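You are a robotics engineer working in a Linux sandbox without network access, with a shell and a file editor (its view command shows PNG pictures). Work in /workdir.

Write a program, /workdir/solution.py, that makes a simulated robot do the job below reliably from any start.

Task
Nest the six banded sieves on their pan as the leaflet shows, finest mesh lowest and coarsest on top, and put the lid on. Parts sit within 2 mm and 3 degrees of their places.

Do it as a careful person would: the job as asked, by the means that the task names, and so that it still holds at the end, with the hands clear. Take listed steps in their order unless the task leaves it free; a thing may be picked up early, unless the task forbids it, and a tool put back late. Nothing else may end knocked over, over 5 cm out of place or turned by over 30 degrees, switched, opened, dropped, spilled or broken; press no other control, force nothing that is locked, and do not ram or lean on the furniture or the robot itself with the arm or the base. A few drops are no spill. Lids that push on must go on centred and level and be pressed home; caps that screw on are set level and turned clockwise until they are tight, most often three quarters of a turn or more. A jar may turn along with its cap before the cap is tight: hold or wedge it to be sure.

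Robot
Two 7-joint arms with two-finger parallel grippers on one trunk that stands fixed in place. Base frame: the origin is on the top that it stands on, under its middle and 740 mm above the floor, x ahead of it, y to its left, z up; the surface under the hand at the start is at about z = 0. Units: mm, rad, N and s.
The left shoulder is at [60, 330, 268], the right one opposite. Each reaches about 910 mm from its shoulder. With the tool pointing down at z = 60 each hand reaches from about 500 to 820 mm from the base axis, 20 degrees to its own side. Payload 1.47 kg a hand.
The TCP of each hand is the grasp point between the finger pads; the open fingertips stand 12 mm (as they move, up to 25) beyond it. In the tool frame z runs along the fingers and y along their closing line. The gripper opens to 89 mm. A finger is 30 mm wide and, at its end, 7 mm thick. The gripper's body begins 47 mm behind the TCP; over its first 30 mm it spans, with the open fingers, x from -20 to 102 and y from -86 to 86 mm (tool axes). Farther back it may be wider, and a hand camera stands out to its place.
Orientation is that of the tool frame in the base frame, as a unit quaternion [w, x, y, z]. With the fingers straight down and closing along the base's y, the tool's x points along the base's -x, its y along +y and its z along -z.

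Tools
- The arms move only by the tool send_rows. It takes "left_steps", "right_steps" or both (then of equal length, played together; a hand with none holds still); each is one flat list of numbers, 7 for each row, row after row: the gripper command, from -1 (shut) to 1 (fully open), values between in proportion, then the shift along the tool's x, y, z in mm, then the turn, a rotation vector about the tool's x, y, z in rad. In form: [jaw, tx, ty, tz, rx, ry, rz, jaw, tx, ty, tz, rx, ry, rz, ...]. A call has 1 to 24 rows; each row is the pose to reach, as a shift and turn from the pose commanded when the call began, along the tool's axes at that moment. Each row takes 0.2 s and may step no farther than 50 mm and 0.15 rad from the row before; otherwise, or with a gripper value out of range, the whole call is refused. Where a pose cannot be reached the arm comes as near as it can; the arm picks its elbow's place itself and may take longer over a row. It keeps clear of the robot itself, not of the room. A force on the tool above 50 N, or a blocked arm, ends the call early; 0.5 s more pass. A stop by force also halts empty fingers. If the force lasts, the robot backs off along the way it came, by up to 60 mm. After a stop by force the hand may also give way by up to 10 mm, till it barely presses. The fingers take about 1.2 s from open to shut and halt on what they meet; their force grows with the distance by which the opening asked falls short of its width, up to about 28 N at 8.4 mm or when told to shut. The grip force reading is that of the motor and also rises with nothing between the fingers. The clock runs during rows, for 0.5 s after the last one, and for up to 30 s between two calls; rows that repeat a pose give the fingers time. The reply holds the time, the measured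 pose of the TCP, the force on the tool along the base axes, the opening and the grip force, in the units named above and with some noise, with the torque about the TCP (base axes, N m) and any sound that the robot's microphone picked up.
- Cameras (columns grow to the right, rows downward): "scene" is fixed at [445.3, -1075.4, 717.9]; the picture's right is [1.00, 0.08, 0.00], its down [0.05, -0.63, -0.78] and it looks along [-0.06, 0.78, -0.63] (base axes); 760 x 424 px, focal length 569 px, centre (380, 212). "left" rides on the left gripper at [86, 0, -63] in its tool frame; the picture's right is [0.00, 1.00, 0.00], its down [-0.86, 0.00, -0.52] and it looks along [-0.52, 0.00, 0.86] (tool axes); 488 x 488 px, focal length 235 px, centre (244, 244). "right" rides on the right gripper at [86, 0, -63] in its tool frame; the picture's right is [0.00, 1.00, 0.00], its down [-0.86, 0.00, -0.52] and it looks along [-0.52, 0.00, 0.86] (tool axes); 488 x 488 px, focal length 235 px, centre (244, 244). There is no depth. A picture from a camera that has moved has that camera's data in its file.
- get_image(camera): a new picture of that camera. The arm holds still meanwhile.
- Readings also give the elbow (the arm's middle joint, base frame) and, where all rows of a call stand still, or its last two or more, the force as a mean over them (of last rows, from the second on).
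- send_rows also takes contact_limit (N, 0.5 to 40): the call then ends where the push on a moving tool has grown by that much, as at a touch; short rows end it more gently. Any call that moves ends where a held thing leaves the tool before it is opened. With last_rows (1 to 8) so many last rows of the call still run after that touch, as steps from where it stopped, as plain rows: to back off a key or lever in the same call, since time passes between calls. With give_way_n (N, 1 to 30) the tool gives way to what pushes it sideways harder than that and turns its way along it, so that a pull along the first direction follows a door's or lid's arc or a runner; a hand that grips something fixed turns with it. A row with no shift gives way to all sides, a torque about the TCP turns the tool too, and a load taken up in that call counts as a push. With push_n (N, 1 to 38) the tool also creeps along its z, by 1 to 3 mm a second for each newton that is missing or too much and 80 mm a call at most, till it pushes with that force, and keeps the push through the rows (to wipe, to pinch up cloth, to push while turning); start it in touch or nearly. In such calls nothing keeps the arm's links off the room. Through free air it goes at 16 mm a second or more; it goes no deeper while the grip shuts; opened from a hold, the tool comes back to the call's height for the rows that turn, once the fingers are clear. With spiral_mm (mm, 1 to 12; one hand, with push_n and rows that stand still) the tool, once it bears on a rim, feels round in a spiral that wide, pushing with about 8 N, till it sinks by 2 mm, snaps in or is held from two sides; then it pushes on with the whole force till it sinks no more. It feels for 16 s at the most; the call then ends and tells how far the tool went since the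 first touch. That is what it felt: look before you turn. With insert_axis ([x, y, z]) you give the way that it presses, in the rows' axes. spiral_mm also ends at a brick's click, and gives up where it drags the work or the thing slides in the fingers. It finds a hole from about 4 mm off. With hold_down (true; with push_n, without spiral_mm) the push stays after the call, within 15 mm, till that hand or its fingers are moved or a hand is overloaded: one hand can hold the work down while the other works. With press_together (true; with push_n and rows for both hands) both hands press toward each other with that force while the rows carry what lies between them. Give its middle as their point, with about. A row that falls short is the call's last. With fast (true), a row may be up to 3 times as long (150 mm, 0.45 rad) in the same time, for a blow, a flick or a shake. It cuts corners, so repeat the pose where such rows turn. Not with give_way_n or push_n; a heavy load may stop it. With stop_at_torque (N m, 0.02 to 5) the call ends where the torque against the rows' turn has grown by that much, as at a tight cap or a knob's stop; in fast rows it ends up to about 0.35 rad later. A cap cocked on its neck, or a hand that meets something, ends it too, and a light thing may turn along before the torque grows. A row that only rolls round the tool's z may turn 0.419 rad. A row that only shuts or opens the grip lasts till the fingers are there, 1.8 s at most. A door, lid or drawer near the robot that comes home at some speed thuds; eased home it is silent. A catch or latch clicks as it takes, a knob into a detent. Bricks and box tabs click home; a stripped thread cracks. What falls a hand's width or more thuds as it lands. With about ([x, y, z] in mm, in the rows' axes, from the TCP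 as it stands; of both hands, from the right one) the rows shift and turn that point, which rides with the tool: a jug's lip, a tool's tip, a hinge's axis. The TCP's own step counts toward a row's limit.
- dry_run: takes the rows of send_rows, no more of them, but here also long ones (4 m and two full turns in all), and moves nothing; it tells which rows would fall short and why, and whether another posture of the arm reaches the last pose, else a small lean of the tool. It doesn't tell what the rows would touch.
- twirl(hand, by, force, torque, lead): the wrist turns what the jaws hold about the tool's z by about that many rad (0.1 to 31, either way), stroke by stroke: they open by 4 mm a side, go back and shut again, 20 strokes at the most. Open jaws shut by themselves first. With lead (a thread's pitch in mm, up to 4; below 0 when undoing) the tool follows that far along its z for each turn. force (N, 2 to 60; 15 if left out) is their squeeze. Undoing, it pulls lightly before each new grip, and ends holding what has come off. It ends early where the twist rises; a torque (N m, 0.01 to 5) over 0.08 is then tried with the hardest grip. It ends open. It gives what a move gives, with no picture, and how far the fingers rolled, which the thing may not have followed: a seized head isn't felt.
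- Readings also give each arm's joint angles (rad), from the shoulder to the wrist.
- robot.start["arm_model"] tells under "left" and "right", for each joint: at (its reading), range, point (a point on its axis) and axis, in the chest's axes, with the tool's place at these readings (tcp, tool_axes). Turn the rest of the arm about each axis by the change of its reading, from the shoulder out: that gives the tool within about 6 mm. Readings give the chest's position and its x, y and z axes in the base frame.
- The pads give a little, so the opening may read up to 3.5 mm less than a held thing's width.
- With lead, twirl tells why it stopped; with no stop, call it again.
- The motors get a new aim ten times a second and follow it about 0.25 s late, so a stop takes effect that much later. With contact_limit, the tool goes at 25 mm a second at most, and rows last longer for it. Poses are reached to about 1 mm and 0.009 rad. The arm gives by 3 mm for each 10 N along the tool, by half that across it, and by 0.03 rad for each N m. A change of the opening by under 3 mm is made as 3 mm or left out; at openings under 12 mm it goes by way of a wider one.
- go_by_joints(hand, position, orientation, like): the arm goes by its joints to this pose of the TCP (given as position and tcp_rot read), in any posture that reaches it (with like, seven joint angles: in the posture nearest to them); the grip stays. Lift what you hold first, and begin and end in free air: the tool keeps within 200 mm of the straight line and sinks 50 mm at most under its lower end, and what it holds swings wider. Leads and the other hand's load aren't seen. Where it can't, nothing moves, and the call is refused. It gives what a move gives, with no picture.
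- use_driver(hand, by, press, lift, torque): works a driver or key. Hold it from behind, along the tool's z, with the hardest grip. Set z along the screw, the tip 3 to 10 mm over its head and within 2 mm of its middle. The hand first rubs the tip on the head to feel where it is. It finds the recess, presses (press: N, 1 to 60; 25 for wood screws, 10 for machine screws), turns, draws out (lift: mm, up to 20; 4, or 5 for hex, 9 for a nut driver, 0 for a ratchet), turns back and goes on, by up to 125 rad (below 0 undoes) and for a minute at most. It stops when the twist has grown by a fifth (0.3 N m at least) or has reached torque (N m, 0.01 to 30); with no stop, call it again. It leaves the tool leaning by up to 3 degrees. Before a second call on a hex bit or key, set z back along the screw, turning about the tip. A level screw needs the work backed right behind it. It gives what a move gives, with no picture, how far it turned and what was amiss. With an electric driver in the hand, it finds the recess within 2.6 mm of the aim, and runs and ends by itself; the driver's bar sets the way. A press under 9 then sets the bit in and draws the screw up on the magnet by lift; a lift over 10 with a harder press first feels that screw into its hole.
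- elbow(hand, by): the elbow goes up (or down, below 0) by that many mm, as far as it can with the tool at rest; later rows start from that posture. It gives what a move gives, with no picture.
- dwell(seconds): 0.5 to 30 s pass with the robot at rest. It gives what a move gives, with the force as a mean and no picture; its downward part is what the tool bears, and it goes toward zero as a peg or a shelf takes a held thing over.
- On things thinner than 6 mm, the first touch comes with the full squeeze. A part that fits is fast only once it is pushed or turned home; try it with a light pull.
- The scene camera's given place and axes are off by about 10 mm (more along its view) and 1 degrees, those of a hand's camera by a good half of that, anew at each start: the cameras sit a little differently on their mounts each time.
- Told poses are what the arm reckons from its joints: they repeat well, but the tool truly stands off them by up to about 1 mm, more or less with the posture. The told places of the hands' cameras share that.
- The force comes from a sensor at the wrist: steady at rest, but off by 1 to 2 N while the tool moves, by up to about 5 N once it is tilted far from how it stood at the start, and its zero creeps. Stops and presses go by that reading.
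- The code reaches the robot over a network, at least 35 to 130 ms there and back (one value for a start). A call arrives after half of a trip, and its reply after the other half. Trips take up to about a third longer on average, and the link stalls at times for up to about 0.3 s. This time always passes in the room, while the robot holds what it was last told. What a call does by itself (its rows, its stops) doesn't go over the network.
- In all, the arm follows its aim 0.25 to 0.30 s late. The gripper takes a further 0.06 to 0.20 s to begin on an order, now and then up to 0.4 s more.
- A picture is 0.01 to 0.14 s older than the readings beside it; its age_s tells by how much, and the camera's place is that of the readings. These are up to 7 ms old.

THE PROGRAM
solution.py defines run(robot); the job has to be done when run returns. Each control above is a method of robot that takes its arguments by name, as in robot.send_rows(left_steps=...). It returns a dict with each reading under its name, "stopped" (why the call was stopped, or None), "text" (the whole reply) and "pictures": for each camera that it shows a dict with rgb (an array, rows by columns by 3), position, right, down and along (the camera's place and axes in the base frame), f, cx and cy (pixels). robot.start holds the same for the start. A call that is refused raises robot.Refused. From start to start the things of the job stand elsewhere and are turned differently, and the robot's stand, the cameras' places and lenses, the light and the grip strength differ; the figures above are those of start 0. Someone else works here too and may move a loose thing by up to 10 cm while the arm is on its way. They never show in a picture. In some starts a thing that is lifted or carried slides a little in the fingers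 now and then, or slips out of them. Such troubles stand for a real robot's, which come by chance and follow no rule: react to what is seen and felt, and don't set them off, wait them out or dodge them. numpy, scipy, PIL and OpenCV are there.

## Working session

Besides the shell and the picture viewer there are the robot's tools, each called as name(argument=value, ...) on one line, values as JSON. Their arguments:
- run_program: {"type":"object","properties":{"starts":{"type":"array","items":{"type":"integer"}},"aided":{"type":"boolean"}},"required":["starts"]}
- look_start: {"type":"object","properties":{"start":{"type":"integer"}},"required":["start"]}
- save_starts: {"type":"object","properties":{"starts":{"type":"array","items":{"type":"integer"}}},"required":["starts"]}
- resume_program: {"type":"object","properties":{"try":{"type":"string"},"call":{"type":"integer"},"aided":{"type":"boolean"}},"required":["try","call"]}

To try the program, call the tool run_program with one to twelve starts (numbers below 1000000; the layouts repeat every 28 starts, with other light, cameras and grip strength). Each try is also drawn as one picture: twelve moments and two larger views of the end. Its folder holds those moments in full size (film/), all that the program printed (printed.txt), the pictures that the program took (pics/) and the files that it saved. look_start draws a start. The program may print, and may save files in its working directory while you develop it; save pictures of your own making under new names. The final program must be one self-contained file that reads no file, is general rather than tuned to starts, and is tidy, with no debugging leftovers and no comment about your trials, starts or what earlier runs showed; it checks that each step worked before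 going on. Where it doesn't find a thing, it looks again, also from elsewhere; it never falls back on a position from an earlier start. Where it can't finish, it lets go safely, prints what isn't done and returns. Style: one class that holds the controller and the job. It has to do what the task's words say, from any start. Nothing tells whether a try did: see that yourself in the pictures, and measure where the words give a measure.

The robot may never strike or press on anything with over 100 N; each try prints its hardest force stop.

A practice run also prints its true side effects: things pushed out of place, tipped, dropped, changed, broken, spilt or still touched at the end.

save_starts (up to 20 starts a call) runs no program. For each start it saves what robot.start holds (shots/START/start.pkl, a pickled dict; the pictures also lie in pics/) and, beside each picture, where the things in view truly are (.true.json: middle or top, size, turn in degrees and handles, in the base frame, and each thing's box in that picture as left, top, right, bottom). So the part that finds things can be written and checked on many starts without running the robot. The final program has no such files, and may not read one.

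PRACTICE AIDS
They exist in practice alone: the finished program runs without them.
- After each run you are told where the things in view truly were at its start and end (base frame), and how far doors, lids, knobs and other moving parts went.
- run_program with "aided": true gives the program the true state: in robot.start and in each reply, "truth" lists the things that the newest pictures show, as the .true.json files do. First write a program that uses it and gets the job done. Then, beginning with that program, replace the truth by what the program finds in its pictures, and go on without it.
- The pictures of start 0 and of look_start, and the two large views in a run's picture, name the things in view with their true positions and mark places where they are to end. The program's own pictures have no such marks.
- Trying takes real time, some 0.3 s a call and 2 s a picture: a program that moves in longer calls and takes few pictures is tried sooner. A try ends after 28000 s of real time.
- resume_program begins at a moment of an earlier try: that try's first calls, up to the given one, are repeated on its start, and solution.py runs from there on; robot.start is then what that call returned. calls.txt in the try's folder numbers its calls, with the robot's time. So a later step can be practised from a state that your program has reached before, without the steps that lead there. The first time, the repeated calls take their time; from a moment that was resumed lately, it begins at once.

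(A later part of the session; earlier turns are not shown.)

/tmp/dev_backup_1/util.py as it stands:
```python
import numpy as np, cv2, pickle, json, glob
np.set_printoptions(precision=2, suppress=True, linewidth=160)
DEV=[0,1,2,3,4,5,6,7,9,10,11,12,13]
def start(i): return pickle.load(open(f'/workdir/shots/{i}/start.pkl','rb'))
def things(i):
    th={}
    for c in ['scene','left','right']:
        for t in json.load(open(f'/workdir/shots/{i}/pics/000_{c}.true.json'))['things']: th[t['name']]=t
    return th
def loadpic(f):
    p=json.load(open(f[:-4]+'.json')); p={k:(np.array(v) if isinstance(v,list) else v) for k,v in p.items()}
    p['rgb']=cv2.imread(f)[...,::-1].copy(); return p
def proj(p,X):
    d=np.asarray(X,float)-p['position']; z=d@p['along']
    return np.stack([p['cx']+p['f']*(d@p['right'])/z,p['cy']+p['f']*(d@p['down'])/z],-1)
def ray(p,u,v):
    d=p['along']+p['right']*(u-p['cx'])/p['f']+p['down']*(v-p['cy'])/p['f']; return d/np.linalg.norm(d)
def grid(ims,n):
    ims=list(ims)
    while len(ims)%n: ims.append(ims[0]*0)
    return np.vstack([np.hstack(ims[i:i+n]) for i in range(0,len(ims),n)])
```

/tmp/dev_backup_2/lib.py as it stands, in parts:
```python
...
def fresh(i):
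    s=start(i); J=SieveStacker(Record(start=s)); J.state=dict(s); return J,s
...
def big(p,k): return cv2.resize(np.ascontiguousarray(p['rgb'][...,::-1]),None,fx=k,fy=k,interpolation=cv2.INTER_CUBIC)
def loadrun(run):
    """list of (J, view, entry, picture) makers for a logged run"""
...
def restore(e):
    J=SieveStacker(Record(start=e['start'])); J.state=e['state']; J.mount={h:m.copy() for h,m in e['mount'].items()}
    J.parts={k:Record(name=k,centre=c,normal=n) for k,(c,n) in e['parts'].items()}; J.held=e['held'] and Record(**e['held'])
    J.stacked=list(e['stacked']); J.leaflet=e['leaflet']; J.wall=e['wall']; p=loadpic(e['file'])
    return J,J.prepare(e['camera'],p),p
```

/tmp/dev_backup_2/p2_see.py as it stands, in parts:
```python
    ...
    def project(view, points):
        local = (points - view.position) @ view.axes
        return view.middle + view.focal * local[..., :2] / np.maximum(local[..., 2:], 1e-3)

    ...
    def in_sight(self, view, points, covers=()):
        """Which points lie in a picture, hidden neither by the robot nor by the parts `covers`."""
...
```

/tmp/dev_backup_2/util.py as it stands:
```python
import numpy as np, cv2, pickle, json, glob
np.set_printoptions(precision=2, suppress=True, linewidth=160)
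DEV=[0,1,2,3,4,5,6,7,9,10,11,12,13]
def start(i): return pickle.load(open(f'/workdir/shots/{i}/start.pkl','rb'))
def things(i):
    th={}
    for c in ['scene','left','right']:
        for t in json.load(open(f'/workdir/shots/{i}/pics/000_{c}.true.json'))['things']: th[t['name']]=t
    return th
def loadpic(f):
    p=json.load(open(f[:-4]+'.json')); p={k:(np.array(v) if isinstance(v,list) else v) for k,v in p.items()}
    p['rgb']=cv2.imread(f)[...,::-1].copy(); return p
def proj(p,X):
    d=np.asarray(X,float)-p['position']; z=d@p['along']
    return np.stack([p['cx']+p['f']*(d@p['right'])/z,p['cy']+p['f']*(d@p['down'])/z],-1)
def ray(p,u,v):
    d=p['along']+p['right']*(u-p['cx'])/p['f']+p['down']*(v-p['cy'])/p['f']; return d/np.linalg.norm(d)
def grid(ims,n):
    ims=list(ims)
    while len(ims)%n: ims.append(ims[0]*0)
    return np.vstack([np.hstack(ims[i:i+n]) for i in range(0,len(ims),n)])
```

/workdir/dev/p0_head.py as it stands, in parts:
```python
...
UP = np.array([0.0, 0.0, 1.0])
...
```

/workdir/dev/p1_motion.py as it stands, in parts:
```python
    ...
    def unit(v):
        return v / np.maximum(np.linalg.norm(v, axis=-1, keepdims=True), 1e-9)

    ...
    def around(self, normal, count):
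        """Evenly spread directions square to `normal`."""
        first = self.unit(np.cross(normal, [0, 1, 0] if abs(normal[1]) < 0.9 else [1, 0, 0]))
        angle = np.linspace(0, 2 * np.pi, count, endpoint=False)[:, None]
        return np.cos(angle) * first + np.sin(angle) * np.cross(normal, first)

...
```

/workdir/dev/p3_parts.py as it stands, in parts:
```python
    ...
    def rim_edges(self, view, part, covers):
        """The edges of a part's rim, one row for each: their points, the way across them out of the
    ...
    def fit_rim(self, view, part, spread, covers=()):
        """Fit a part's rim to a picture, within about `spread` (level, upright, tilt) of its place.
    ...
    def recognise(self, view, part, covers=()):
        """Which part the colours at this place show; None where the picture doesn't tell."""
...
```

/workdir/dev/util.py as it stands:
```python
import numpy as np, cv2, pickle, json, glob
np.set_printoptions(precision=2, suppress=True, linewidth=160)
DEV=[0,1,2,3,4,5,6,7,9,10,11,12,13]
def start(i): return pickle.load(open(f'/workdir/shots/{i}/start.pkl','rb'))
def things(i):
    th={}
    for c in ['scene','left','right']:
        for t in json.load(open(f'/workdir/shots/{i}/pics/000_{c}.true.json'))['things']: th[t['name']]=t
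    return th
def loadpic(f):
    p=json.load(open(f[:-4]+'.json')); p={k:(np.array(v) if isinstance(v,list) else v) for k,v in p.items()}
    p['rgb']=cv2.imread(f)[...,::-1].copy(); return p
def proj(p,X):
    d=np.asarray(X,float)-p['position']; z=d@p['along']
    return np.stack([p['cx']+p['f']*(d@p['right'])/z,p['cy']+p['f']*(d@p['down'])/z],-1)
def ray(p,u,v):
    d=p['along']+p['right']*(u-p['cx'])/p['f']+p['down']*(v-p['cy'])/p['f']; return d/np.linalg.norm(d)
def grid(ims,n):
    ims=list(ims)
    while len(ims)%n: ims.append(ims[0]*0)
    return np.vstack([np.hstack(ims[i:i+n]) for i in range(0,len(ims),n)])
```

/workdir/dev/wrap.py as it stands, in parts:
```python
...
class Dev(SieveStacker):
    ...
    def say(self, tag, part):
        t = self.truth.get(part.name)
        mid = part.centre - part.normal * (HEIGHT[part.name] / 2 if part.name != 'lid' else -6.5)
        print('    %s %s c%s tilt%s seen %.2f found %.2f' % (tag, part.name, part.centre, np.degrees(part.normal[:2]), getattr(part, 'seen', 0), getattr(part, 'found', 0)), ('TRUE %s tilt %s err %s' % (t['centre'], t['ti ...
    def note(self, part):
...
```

```bash
cd /workdir; cat > dev/t_bias2.py <<'E'
exec(open('dev/lib.py').read())
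import re
from collections import defaultdict
D=defaultdict(list)
for d in sorted(sum([glob.glob('runs/%s_*'%r) for r in sys.argv[1:]],[])):
    prev=''; last=None; F=None; Fs=[]; F0=None
    for line in open(d+'/printed.txt'):
        m=re.match(r' #\d+ t\S+ \w+ (\w) p.*F\[(.*?)\]',line)
        if m: h=m[1]; F0=F; F=np.array(m[2].split(','),float)
        if 'PRESSED' in line and 'None' not in line: Fs.append(F-F0)
        m=re.match(r'\s+(note|held|release) (\w+) c\[(.*?)\]',line)
        if m:
            c=np.array(m[3].split(),float); k='lid' if m[2]=='lid' else 'sieve'
            r=c[:2]-[60,330 if h=='l' else -330] if F is not None else np.ones(2); r/=np.linalg.norm(r); M=np.array([r,[-r[1],r[0]]])
            if m[1]=='release' and Fs:
                D['release-seat '+k].append(M@(c-last)[:2]); rel=c; D['force '+k].append(M@np.mean(Fs,0)[:2]); Fs=[]
            if m[1]=='note' and prev=='release':
                D['after-release '+k].append(M@(c-rel)[:2]); D['after-seat '+k].append(M@(c-last)[:2])
            if m[1]=='note': last=c
            prev=m[1]
for k,v in D.items():
    v=np.array(v); print(k,len(v),v.mean(0),'+-',v.std(0)/np.sqrt(len(v)),'sd',v.std(0))
E
python3 dev/t_bias2.py 010;  awk '/PLAN white/{f=1} f' runs/010_start5/printed.txt | cut -c1-150 | sed 's/J\[.*\]//' | sed -n 10,50p; grep -h PRESSED runs/010_start5/printed.txt | awk '{printf "%s ", ($3=="None" ? "\n"$2" "$4" |" : $3":"$4)}'
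```

```text
release-seat sieve 82 [ 0.34 -0.03] +- [0.04 0.04] sd [0.35 0.37]
force sieve 82 [-0.96 -0.  ] +- [0.07 0.04] sd [0.62 0.37]
after-release sieve 82 [-0.21  0.06] +- [0.04 0.03] sd [0.39 0.31]
after-seat sieve 82 [0.14 0.03] +- [0.04 0.05] sd [0.41 0.46]
release-seat lid 12 [ 0.51 -0.14] +- [0.08 0.11] sd [0.29 0.36]
force lid 12 [-1.23 -0.02] +- [0.05 0.05] sd [0.19 0.17]
after-release lid 12 [-0.05  0.04] +- [0.05 0.07] sd [0.19 0.23]
after-seat lid 12 [ 0.46 -0.1 ] +- [0.11 0.12] sd [0.37 0.41]
 #147 t232.7 send r p[281.5, -344.9, 39.1] q[0.0, 0.82, -0.572, -0.001] F[0.4, -0.2, 0.0] o24.0   
 #148 t234.3 send r p[281.5, -344.9, 39.0] q[0.0, 0.82, -0.572, -0.001] F[0.0, 0.1, 0.6] o5.2   
 #149 t236.1 send r p[282.9, -345.5, 109.2] q[-0.001, 0.82, -0.573, -0.005] F[0.1, -0.1, -1.5] o5.2   
 #150 t237.8 go_b r p[312.5, -65.0, 213.8] q[0.0, 0.972, 0.234, 0.001] F[0.4, 0.3, -1.8] o5.2  JERR 0.03  
 #151 t239.6 go_b r p[250.2, -6.5, 232.0] q[0.0, 0.966, 0.258, 0.0] F[-0.1, -0.2, -1.1] o5.2  JERR 0.04  
 #152 t240.7 dwel r p[250.1, -6.5, 232.0] q[0.0, 0.966, 0.258, 0.0] F[-0.1, -0.4, -1.3] o5.2   
 #153 look right
    held white c[274.8  -50.02 230.34] tilt[0.   0.06] seen 0.00 found 0.00 TRUE [274.0, -50.0, 212.0] tilt 0 err [ 0.8  -0.04 -0.66]
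      in tool [-0.29 50.04  1.66] [ 0.03 -0.05]
    note green c[274.83 -49.1  150.29] tilt[-0.22  0.01] seen 0.43 found 1.00 TRUE [274.0, -49.0, 131.0] tilt 0 err [ 0.91 -0.1   0.29]
 #154 t242.4 send r p[250.0, -5.2, 214.1] q[0.0, 0.966, 0.258, 0.0] F[0.4, 0.2, -1.2] o5.2   
 #155 look right
    held white c[274.48 -48.81 212.26] tilt[-0.07  0.15] seen 0.00 found 0.00 TRUE [274.0, -49.0, 193.0] tilt 0 err [0.5  0.14 0.26]
      in tool [-0.53 50.    1.84] [ 0.01 -0.17]
    note green c[274.66 -48.94 150.27] tilt[-0.22  0.01] seen 0.37 found 1.00 TRUE [274.0, -49.0, 131.0] tilt 0 err [0.74 0.06 0.27]
 #156 t244.5 send r p[250.1, -5.0, 201.3] q[0.0, 0.966, 0.258, 0.0] F[0.0, 0.4, -1.5] o5.2   
 #157 t245.9 send r p[249.7, -4.8, 193.7] q[-0.002, 0.966, 0.258, -0.001] F[0.0, 0.0, -1.3] o5.2   
 #158 t247.8 send r p[250.1, -5.2, 186.7] q[-0.001, 0.966, 0.258, 0.0] F[0.1, 0.0, -1.1] o5.2  stopped in 
 #159 t249.7 send r p[250.2, -5.2, 182.9] q[0.0, 0.966, 0.258, 0.0] F[-0.3, -1.1, 2.9] o5.2   
    PRESSED white None 0.79
 #160 t251.5 send r p[256.7, -2.4, 187.5] q[-0.004, 0.982, 0.187, -0.001] F[0.0, -0.3, -1.5] o5.2   
 #161 t253.6 send r p[256.7, -1.9, 182.9] q[-0.004, 0.982, 0.187, 0.001] F[-0.6, -0.8, 2.8] o5.2   
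    PRESSED white -8.4 0.42
 #162 t255.4 send r p[252.3, -4.2, 186.3] q[-0.004, 0.972, 0.235, -0.001] F[0.1, -0.1, -1.4] o5.2   
 #163 t257.3 send r p[252.2, -4.1, 182.8] q[-0.003, 0.972, 0.234, -0.001] F[-0.3, -1.3, 2.2] o5.2   
    PRESSED white 5.6 0.38
 #164 t259.1 send r p[247.6, -6.5, 187.4] q[-0.004, 0.96, 0.282, -0.001] F[0.4, 0.2, -1.5] o5.2   
 #165 t261.1 send r p[247.6, -6.3, 182.7] q[-0.003, 0.96, 0.281, -0.001] F[-0.3, -1.1, 2.8] o5.2   
    PRESSED white 5.6 0.28
 #166 t262.9 send r p[243.8, -9.3, 187.3] q[-0.003, 0.945, 0.328, -0.002] F[0.2, 0.1, -1.4] o5.2   
 #167 t264.9 send r p[243.6, -9.2, 182.9] q[-0.002, 0.945, 0.328, -0.002] F[-0.5, -0.8, 2.6] o5.2   
    PRESSED white 5.6 0.54
 #168 t266.6 send r p[250.3, -5.5, 187.1] q[-0.002, 0.966, 0.257, 0.002] F[0.5, 0.0, -1.3] o5.2   
 #169 t268.6 send r p[250.4, -5.4, 182.8] q[-0.001, 0.966, 0.257, 0.002] F[-0.3, -1.2, 2.3] o5.2   
    PRESSED white -8.7 0.65
    release white c[274.8  -49.05 180.91] tilt[-0.26 -0.02] seen 0.00 found 0.00 TRUE [274.0, -49.0, 193.0] tilt 0 err [  0.88  -0.04 -31.09]
 #170 t270.4 send r p[250.3, -5.6, 183.0] q[-0.002, 0.966, 0.258, 0.001] F[0.3, 0.3, 0.0] o24.0   
 #171 t272.2 send r p[250.8, -5.4, 251.7] q[-0.002, 0.966, 0.257, 0.002] F[0.3, 0.0, -0.4] o24.0   
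 #172 look right
    note white c[274.42 -48.69 181.14] tilt[ 0.01 -0.41] seen 0.88 found 1.00 TRUE [275.0, -48.0, 162.0] tilt 1 err [-0.58 -0.56  0.14]
RESULT white False miss [-0.24  0.25  0.88] abs 1.14 tilt [ 0.01 -0.41] (162.0, 9.0)

red 0.06 | -8.4:-0.43 5.6:-0.20 5.6:0.24 5.6:-0.14 -16.5:-0.19 
blue 0.71 | -8.4:0.46 5.6:0.63 5.6:-0.69 5.6:-0.10 -3.6:-0.54 
yellow -0.04 | -8.4:-0.19 5.6:-0.35 5.6:-1.19 5.6:-0.62 -4.7:-1.41 
green 1.48 | -8.4:0.41 5.6:0.90 5.6:1.02 5.6:0.09 2.3:0.70 
white 0.79 | -8.4:0.42 5.6:0.38 5.6:0.28 5.6:0.54 -8.7:0.65 
white 0.70 | -8.4:0.13 5.6:0.48 5.6:0.73 5.6:0.64 -16.0:0.54 
white 0.57 | -8.4:0.44 5.6:0.41 5.6:0.16 5.6:0.34 -4.7:0.30 
black 0.47 | -8.4:1.21 5.6:0.83 5.6:0.37 5.6:0.52 -4.3:0.21 
lid 0.64 | -8.4:0.24 5.6:0.24 5.6:0.34 5.6:0.04 1.6:-0.06 
```

```bash
cd /workdir; for s in 4 41 6 10; do echo "== $s"; grep -B7 -A9 "slipped out" runs/010_start$s/printed.txt | cut -c1-330 | sed 's/J\[[^]]*\]//; s/q\[[^]]*\]//' | cut -c1-200; done
```

```text
== 4
    note red c[ 378.54 -380.51   37.87] tilt[-0.15 -0.04] seen 0.89 found 1.00 TRUE [378.0, -380.0, 19.0] tilt 0 err [ 0.59 -0.5  -0.13]
 #27 t53.1 send r p[360.6, -427.3, 74.0]  F[0.2, -0.1, 0.1] o23.9   
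 #28 look right
    note red c[ 378.54 -380.12   37.83] tilt[0.08 0.07] seen 0.80 found 1.00 TRUE [378.0, -380.0, 19.0] tilt 0 err [ 0.52 -0.14 -0.17]
 #29 t55.8 send r p[361.9, -427.1, 40.3]  F[0.1, -0.1, 0.2] o23.9   
 #30 t57.4 send r p[361.9, -427.1, 40.3]  F[0.3, -0.2, 0.1] o5.3   
 #31 t58.7 send r p[362.0, -427.0, 99.8]  F[0.0, 0.1, -0.2] o0.0  stopped in row 5 (right hand): the held thing left the tool; 
Trouble: the red part slipped out of the fingers.
 #32 t60.3 send r p[362.1, -426.9, 99.6]  F[0.2, 0.0, -0.2] o23.9   
 #33 t63.3 go_b r p[288.9, -523.5, 331.5]  F[0.0, 0.1, -0.2] o23.9  JERR 0.01  
 #34 look right
    note red c[ 377.47 -381.35   38.  ] tilt[0. 0.] seen 1.00 found 0.89 TRUE [378.0, -381.0, 19.0] tilt 0 err [-0.53 -0.35  0.  ]
PLAN red ('right', array([  0., -50.,   2.]), np.float64(1.4), np.float64(2.6), 70) 0.1s
 #35 t67.6 go_b r p[359.9, -427.9, 109.9]  F[0.1, 0.0, -0.1] o23.9  JERR 0.03  
 #36 look right
    note red c[ 378.16 -381.12   38.15] tilt[-0.22 -0.04] seen 0.87 found 1.00 TRUE [378.0, -381.0, 19.0] tilt 0 err [ 0.23 -0.11  0.15]
 #37 t68.9 send r p[361.2, -428.6, 74.3]  F[-0.1, 0.1, 0.1] o23.9   
== 41
    note red c[ 412.63 -453.75   37.75] tilt[0.14 0.02] seen 0.85 found 1.00 TRUE [412.0, -454.0, 19.0] tilt 0 err [ 0.58  0.25 -0.25]
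 #58 t110.0 send r p[429.6, -500.6, 73.2]  F[0.0, 0.3, 0.1] o24.1   
 #59 look right
    note red c[ 412.8  -453.77   37.97] tilt[0.   0.11] seen 0.78 found 0.95 TRUE [412.0, -454.0, 19.0] tilt 0 err [ 0.8   0.19 -0.03]
 #60 t112.9 send r p[430.0, -500.6, 40.3]  F[-0.4, 0.2, 0.2] o24.1   
 #61 t114.6 send r p[430.0, -500.6, 40.3]  F[-0.5, 0.1, 0.7] o5.2   
 #62 t116.0 send r p[429.9, -500.6, 104.4]  F[0.3, 0.1, 0.1] o0.0  stopped in row 5 (right hand): the held thing left the tool; 
Trouble: the red part slipped out of the fingers.
 #63 t117.5 send r p[430.0, -500.7, 104.1]  F[0.2, 0.1, 0.0] o24.1   
 #64 t119.3 go_b r p[477.0, -283.8, 333.0]  F[-0.2, 0.3, -0.3] o24.1  JERR 0.03  
 #65 look right
    note red c[ 412.06 -453.74   38.  ] tilt[0. 0.] seen 1.00 found 0.92 TRUE [413.0, -455.0, 19.0] tilt 0 err [-0.94  1.26  0.  ]
PLAN red ('right', array([  0., -50.,   2.]), np.float64(1.5), np.float64(2.0), 70) 0.1s
 #66 t123.2 go_b r p[429.5, -499.9, 110.7]  F[0.2, 0.1, -0.1] o24.1  JERR 0.09  
 #67 look right
    note red c[ 413.98 -454.68   37.76] tilt[0.16 0.03] seen 0.85 found 1.00 TRUE [413.0, -455.0, 19.0] tilt 0 err [ 0.93  0.31 -0.24]
 #68 t125.6 send r p[430.8, -503.1, 73.1]  F[-0.1, 0.2, 0.3] o24.1   
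== 6
    note lid c[ 414.82 -505.19   10.94] tilt[-0.02  0.01] seen 0.98 found 1.00 TRUE [415.0, -505.0, 17.0] tilt 0 err [-0.18 -0.19  0.44]
 #237 t369.2 send r p[414.9, -504.5, 74.1]  F[0.2, 0.5, 0.6] o42.0   
 #238 look right
    note lid c[ 414.74 -505.     10.62] tilt[-0.04  0.04] seen 0.79 found 0.97 TRUE [415.0, -505.0, 17.0] tilt 0 err [-0.27  0.01  0.12]
 #239 t371.9 send r p[414.7, -505.4, 39.4]  F[0.2, 0.4, 0.3] o42.0   
 #240 t373.6 send r p[414.7, -505.3, 39.4]  F[0.2, 0.5, 0.4] o22.0   
 #241 t375.1 send r p[414.8, -504.8, 106.1]  F[0.4, 0.5, 0.4] o0.0  stopped in row 5 (right hand): the held thing left the tool; 
Trouble: the lid part slipped out of the fingers.
 #242 t376.7 send r p[414.8, -504.8, 105.8]  F[0.1, 0.4, 0.3] o24.0   
 #243 t379.8 go_b r p[338.7, -441.9, 302.2]  F[0.3, 0.4, 0.4] o24.0  JERR 0.04  
 #244 look right
    note lid c[ 420.36 -497.21   10.  ] tilt[0. 0.] seen 1.00 found 1.00 TRUE [419.0, -499.0, 17.0] tilt 0 err [ 1.36  1.79 -0.5 ]
PLAN lid ('right', array([ 0.,  0., 29.]), np.float64(1.4), np.float64(1.4), 70) 0.1s
 #245 t381.8 send r p[338.8, -442.0, 302.1]  F[0.3, 0.3, 0.5] o42.0   
 #246 t384.7 go_b r p[420.4, -497.2, 108.3]  F[0.1, 0.5, 0.2] o42.0  JERR 0.03  
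 #247 look right
    note lid c[ 419.48 -498.79   10.64] tilt[-0.03  0.02] seen 0.97 found 0.96 TRUE [419.0, -499.0, 17.0] tilt 0 err [0.48 0.22 0.14]
== 10
    note lid c[ 551.73 -562.7    10.37] tilt[ 0.05 -0.  ] seen 1.00 found 1.00 TRUE [552.0, -563.0, 17.0] tilt 0 err [-0.26  0.3  -0.13]
 #309 t506.4 send r p[551.7, -562.9, 73.1]  F[0.2, 0.4, -0.1] o42.0   
 #310 look right
    note lid c[ 551.61 -562.77   10.33] tilt[ 0.12 -0.06] seen 0.81 found 1.00 TRUE [552.0, -563.0, 17.0] tilt 0 err [-0.38  0.23 -0.17]
 #311 t509.9 send r p[551.9, -563.4, 39.2]  F[0.1, 0.3, 0.0] o42.0   
 #312 t511.4 send r p[552.1, -563.3, 39.2]  F[0.4, 0.3, 0.0] o21.6   
 #313 t513.2 send r p[552.7, -563.4, 109.6]  F[0.3, 0.3, -0.1] o0.0  stopped in row 6 (right hand): the held thing left the tool; 
Trouble: the lid part slipped out of the fingers.
 #314 t514.8 send r p[552.7, -563.3, 109.5]  F[0.2, 0.5, -0.2] o24.0   
 #315 t515.8 go_b r p[543.1, -584.1, 164.4]  F[0.2, 0.3, -0.2] o24.0  JERR 0.05  
 #316 t519.4 go_b r p[331.2, -458.7, 336.9]  F[0.1, 0.4, 0.0] o24.0  JERR 0.02  
 #317 look right
    note lid c[ 562.95 -556.32   10.  ] tilt[0. 0.] seen 1.00 found 1.00 TRUE [562.0, -559.0, 17.0] tilt 0 err [ 0.95  2.68 -0.5 ]
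PLAN lid ('right', array([ 0.,  0., 29.]), np.float64(5.6), np.float64(1.4), 70) 0.1s
 #318 t521.7 send r p[331.2, -458.6, 336.7]  F[0.0, 0.4, 0.0] o42.0   
 #319 t525.2 go_b r p[521.0, -590.6, 127.6]  F[0.1, 0.4, 0.0] o42.0  JERR 0.04  
 #320 t526.1 go_b r p[563.7, -556.2, 109.4]  F[0.5, 0.2, -0.3] o42.0  JERR 0.01  
```

```bash
cd /workdir; cat > /tmp/t1.py <<'E'
exec(open('dev/lib.py').read())
L=loadrun('010_start10'); ims=[]
for e in L[:60]:
    if 'white' in e['parts']: print('found by',e['n']); break
    t=e['true'].get('white')
    if not t: print(e['n'],e['camera'],'not in view'); continue
    J,v,p=restore(e); c=np.array([*t['centre'][:2],38.]); ray=c-v.position
    fit=J.fit_rim(v,Record(name='red',centre=c,normal=UP),(5,5,.01))
    print(e['n'],e['camera'],'dist %.0f slant %.2f'%(np.linalg.norm(ray),np.hypot(*ray[:2])/-ray[2]),J.project(v,c),fit and ('seen %.2f found %.2f'%(fit.seen,fit.found),J.recognise(v,fit)))
    x,y=J.project(v,c).astype(int); im=np.pad(p['rgb'],((90,90),(90,90),(0,0)))[max(y+30,0):max(y+30,0)+120,max(x+30,0):max(x+30,0)+120]
    if im.shape[:2]==(120,120):
        im=cv2.resize(np.ascontiguousarray(im[...,::-1]),None,fx=2,fy=2); cv2.putText(im,str(e['n']),(2,14),0,.5,(0,0,255)); ims.append(im)
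while len(ims)%6: ims.append(0*ims[0])
cv2.imwrite('/tmp/a.png',np.vstack([np.hstack(ims[i:i+6]) for i in range(0,len(ims),6)]))
E
python3 /tmp/t1.py
```

```text
5 right dist 779 slant 1.83 [321.69 373.44] ('seen 0.86 found 0.74', 'white')
7 right not in view
9 right not in view
13 right dist 684 slant 1.54 [-19.73 258.28] ('seen 0.30 found 1.00', 'white')
17 right not in view
19 right not in view
21 right not in view
24 right dist 386 slant 0.26 [282.88 159.43] ('seen 1.00 found 1.00', None)
27 right not in view
29 right dist 769 slant 2.14 [320.42 395.27] ('seen 1.00 found 0.80', 'white')
31 right not in view
33 right dist 670 slant 1.80 [524.47 289.7 ] None
35 right not in view
37 right not in view
39 right not in view
42 right dist 375 slant 0.58 [403.32  97.46] ('seen 1.00 found 1.00', None)
45 right not in view
47 right not in view
56 left dist 912 slant 2.61 [ 18.27 389.42] None
60 left not in view
62 left dist 882 slant 2.46 [253.92 420.26] ('seen 1.00 found 0.92', 'white')
64 left dist 599 slant 1.51 [329.17 345.53] ('seen 0.37 found 1.00', 'white')
66 left not in view
68 left not in view
70 left dist 1084 slant 3.12 [318.09 444.97] ('seen 1.00 found 0.97', None)
73 left not in view
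75 left not in view
83 right dist 670 slant 1.76 [-31.95 284.63] None
88 right dist 469 slant 1.01 [520.24 103.12] ('seen 0.38 found 1.00', 'white')
90 right not in view
92 right not in view
94 right dist 797 slant 2.05 [308.18 391.84] ('seen 1.00 found 1.00', 'white')
96 right not in view
98 right not in view
102 right dist 674 slant 1.64 [-28.23 270.31] ('seen 0.18 found 0.95', None)
107 right dist 415 slant 0.64 [423.14  92.1 ] ('seen 1.00 found 1.00', 'white')
found by 110
```

```bash
cd /workdir; cat > dev/t_lid.py <<'E'
exec(open('dev/lib.py').read())
from collections import defaultdict
S=defaultdict(list)
for d in sorted(glob.glob('runs/010_*')+glob.glob('runs/008_*')):
    L=loadrun(os.path.basename(d))
    for e in L:
        t=e['true'].get('lid')
        if not t or t['tilt']>1 or e['camera'] not in ('left','right') or not e['mount'][e['camera']].any(): continue
        c=np.array(t['centre']); pos=np.array(e['state'][e['camera']+'_position'])
        if np.hypot(*(pos-c)[:2])>8: continue
        held=e['held'] and e['held']['name']=='lid'
        kind='held' if held else ('table%d'%(pos[2]>90) if c[2]<20 else 'stack')
        J,v,p=restore(e); c=c-6.5*UP
        if c[2]<12: c[2]=10
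        if kind=='stack': c[2]-=.3
        S[kind].append((J,v,c,p))
pickle.dump({k:[(vars(v),c,p['rgb']) for J,v,c,p in s] for k,s in S.items()},open('/tmp/lid.pkl','wb'))
for k,s in S.items():
    R=[];E_=[]
    for J,v,c,p in s:
        fit=J.fit_rim(v,Record(name='lid',centre=c,normal=UP),(2,2,.003))
        r=J.unit((v.position-c)*[1,1,0]); E_.append([(fit.centre-c)@r,(fit.centre-c)[2]])
        pts,side,_,seen=J.rim_edges(v,fit,()); ang=np.degrees(np.arccos(np.clip(J.around(UP,120)@r,-1,1)))
        mm=np.linalg.norm(pts[0]-v.position,axis=1)/v.focal
        R.append([np.nanmedian(np.where((ang>=a)&(ang<a+20),fit.offsets[0],np.nan)) for a in range(0,180,20)])
    print(k,len(s),'err toward camera, z',np.mean(E_,0),np.std(E_,0),'resid px near..far',np.nanmean(R,0))
J,v,c,p=S['held'][0]; im=big(p,3); cv2.imwrite('/tmp/a.png',im[200:1100])
E
python3 dev/t_lid.py 2>&1 | grep -v -i warn
```

```text
  R.append([np.nanmedian(np.where((ang>=a)&(ang<a+20),fit.offsets[0],np.nan)) for a in range(0,180,20)])
  print(k,len(s),'err toward camera, z',np.mean(E_,0),np.std(E_,0),'resid px near..far',np.nanmean(R,0))
table1 24 err toward camera, z [-0.33  0.6 ] [0.42 0.57] resid px near..far [-0.13 -0.09  0.12  0.11  0.13  0.05  0.05 -0.03 -0.08]
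table0 27 err toward camera, z [-0.45  0.62] [0.38 0.4 ] resid px near..far [-0.07 -0.09  0.1   0.13  0.06  0.01 -0.06  0.02 -0.  ]
held 48 err toward camera, z [-0.47  0.49] [0.4  0.48] resid px near..far [ 0.19 -0.35 -0.1  -0.02  0.03  0.05   nan   nan  0.38]
stack 22 err toward camera, z [-0.17  0.97] [0.65 0.75] resid px near..far [ 0.47  0.07 -0.07 -0.24 -0.1   0.05  0.29  0.2   0.24]
```

View /tmp/a.png

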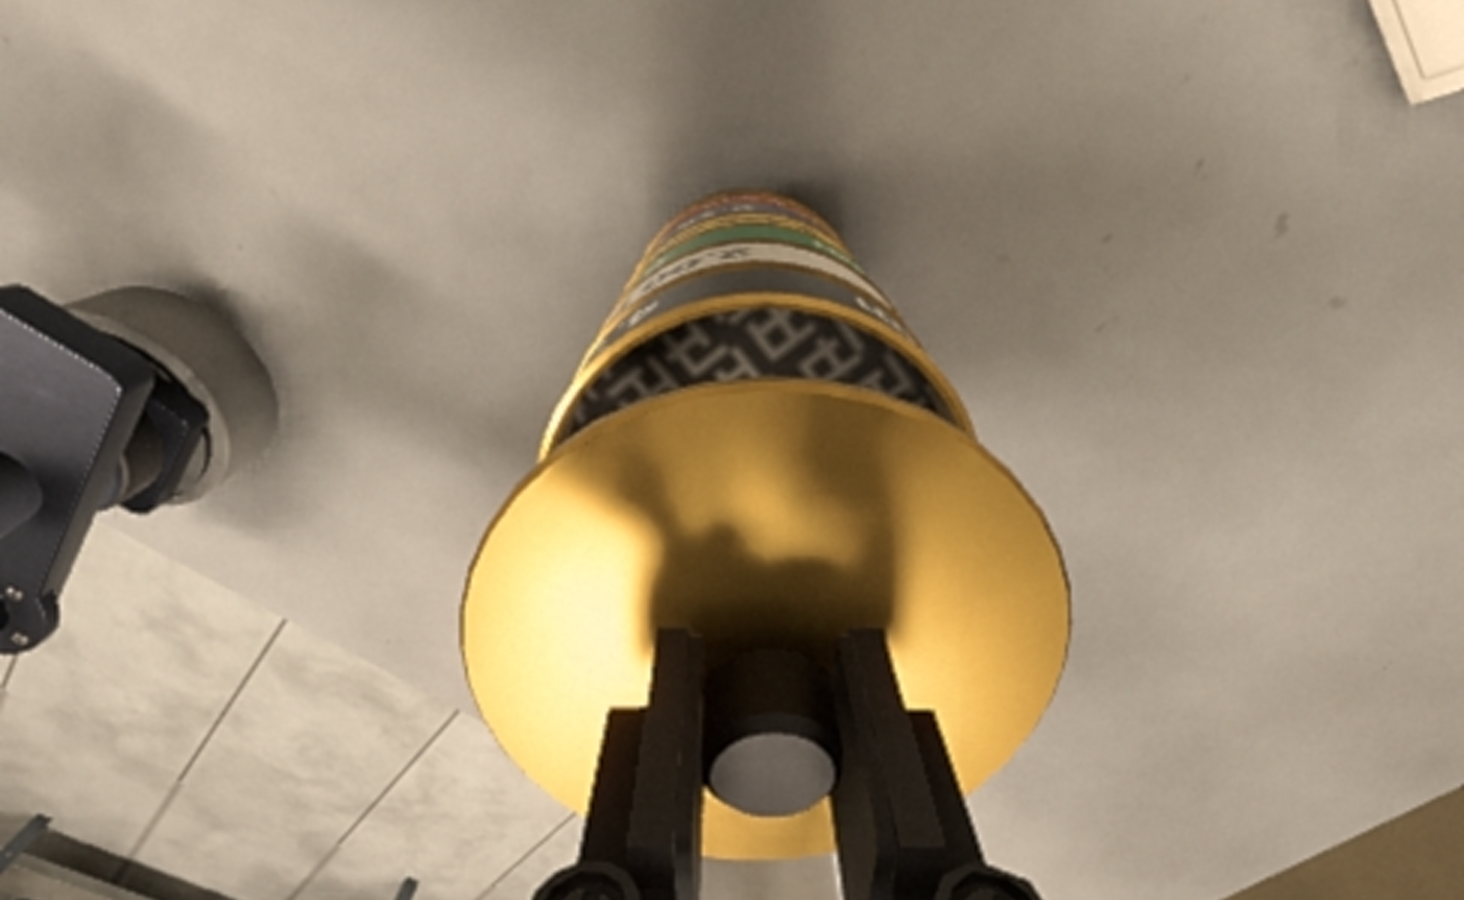

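```bash
cd /workdir; cat > /tmp/t2.py <<'E'
exec(open('dev/lib.py').read())
S=pickle.load(open('/tmp/lid.pkl','rb')); J,_=fresh(0)
def edges(d,R):
    def f(view,part,covers):
        out=J.around(part.normal,120); outer=part.centre+R*out; sight=J.unit(outer-view.position); side=J.unit(np.cross(sight,np.cross(part.normal,out)))
        points=outer-d*part.normal*(side@part.normal<0)[:,None]
        return points[None],side[None],np.zeros((1,120),bool),J.in_sight(view,points[None],covers)
    return f
for d,R in ((2,52.5),(1,52.5),(.5,52.5),(0,52.5),(1,52.7),(0.5,52.7),(0,52.8)):
    J.rim_edges=edges(d,R); out=[]
    for k,s in S.items():
        E_=[]
        for v,c,_ in s:
            v=Record(**v); fit=J.fit_rim(v,Record(name='lid',centre=c,normal=UP),(2,2,.003))
            r=J.unit((v.position-c)*[1,1,0]); E_.append([(fit.centre-c)@r,(fit.centre-c)[2],fit.found,np.nanmean(np.abs(fit.offsets))])
        out.append('%s %s'%(k,np.mean(E_,0)))
    print(d,R,*out)
E
python3 /tmp/t2.py
```

```text
2 52.5 table1 [-0.33  0.6   0.99  0.18] table0 [-0.45  0.62  0.99  0.2 ] held [-0.47  0.49  0.94  0.25] stack [-0.16  0.98  0.92  0.35]
1 52.5 table1 [-0.19  0.68  0.99  0.17] table0 [-0.29  0.65  0.99  0.19] held [-0.28  0.44  0.93  0.32] stack [-0.07  1.03  0.9   0.38]
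0.5 52.5 table1 [-0.13  0.72  0.99  0.17] table0 [-0.22  0.67  0.99  0.2 ] held [-0.2   0.42  0.92  0.37] stack [-0.03  1.06  0.89  0.39]
0 52.5 table1 [-0.06  0.76  0.99  0.17] table0 [-0.14  0.68  0.99  0.22] held [-0.12  0.41  0.89  0.42] stack [0.01 1.09 0.88 0.41]
1 52.7 table1 [-0.51  0.08  0.99  0.17] table0 [-0.61  0.18  0.99  0.19] held [-0.6   0.09  0.93  0.32] stack [-0.37  0.46  0.9   0.38]
0.5 52.7 table1 [-0.44  0.12  0.99  0.17] table0 [-0.53  0.19  0.99  0.2 ] held [-0.52  0.07  0.92  0.37] stack [-0.33  0.49  0.89  0.39]
0 52.8 table1 [-0.54 -0.14  0.99  0.17] table0 [-0.62 -0.03  0.99  0.22] held [-0.6  -0.11  0.88  0.42] stack [-0.43  0.24  0.88  0.41]
```

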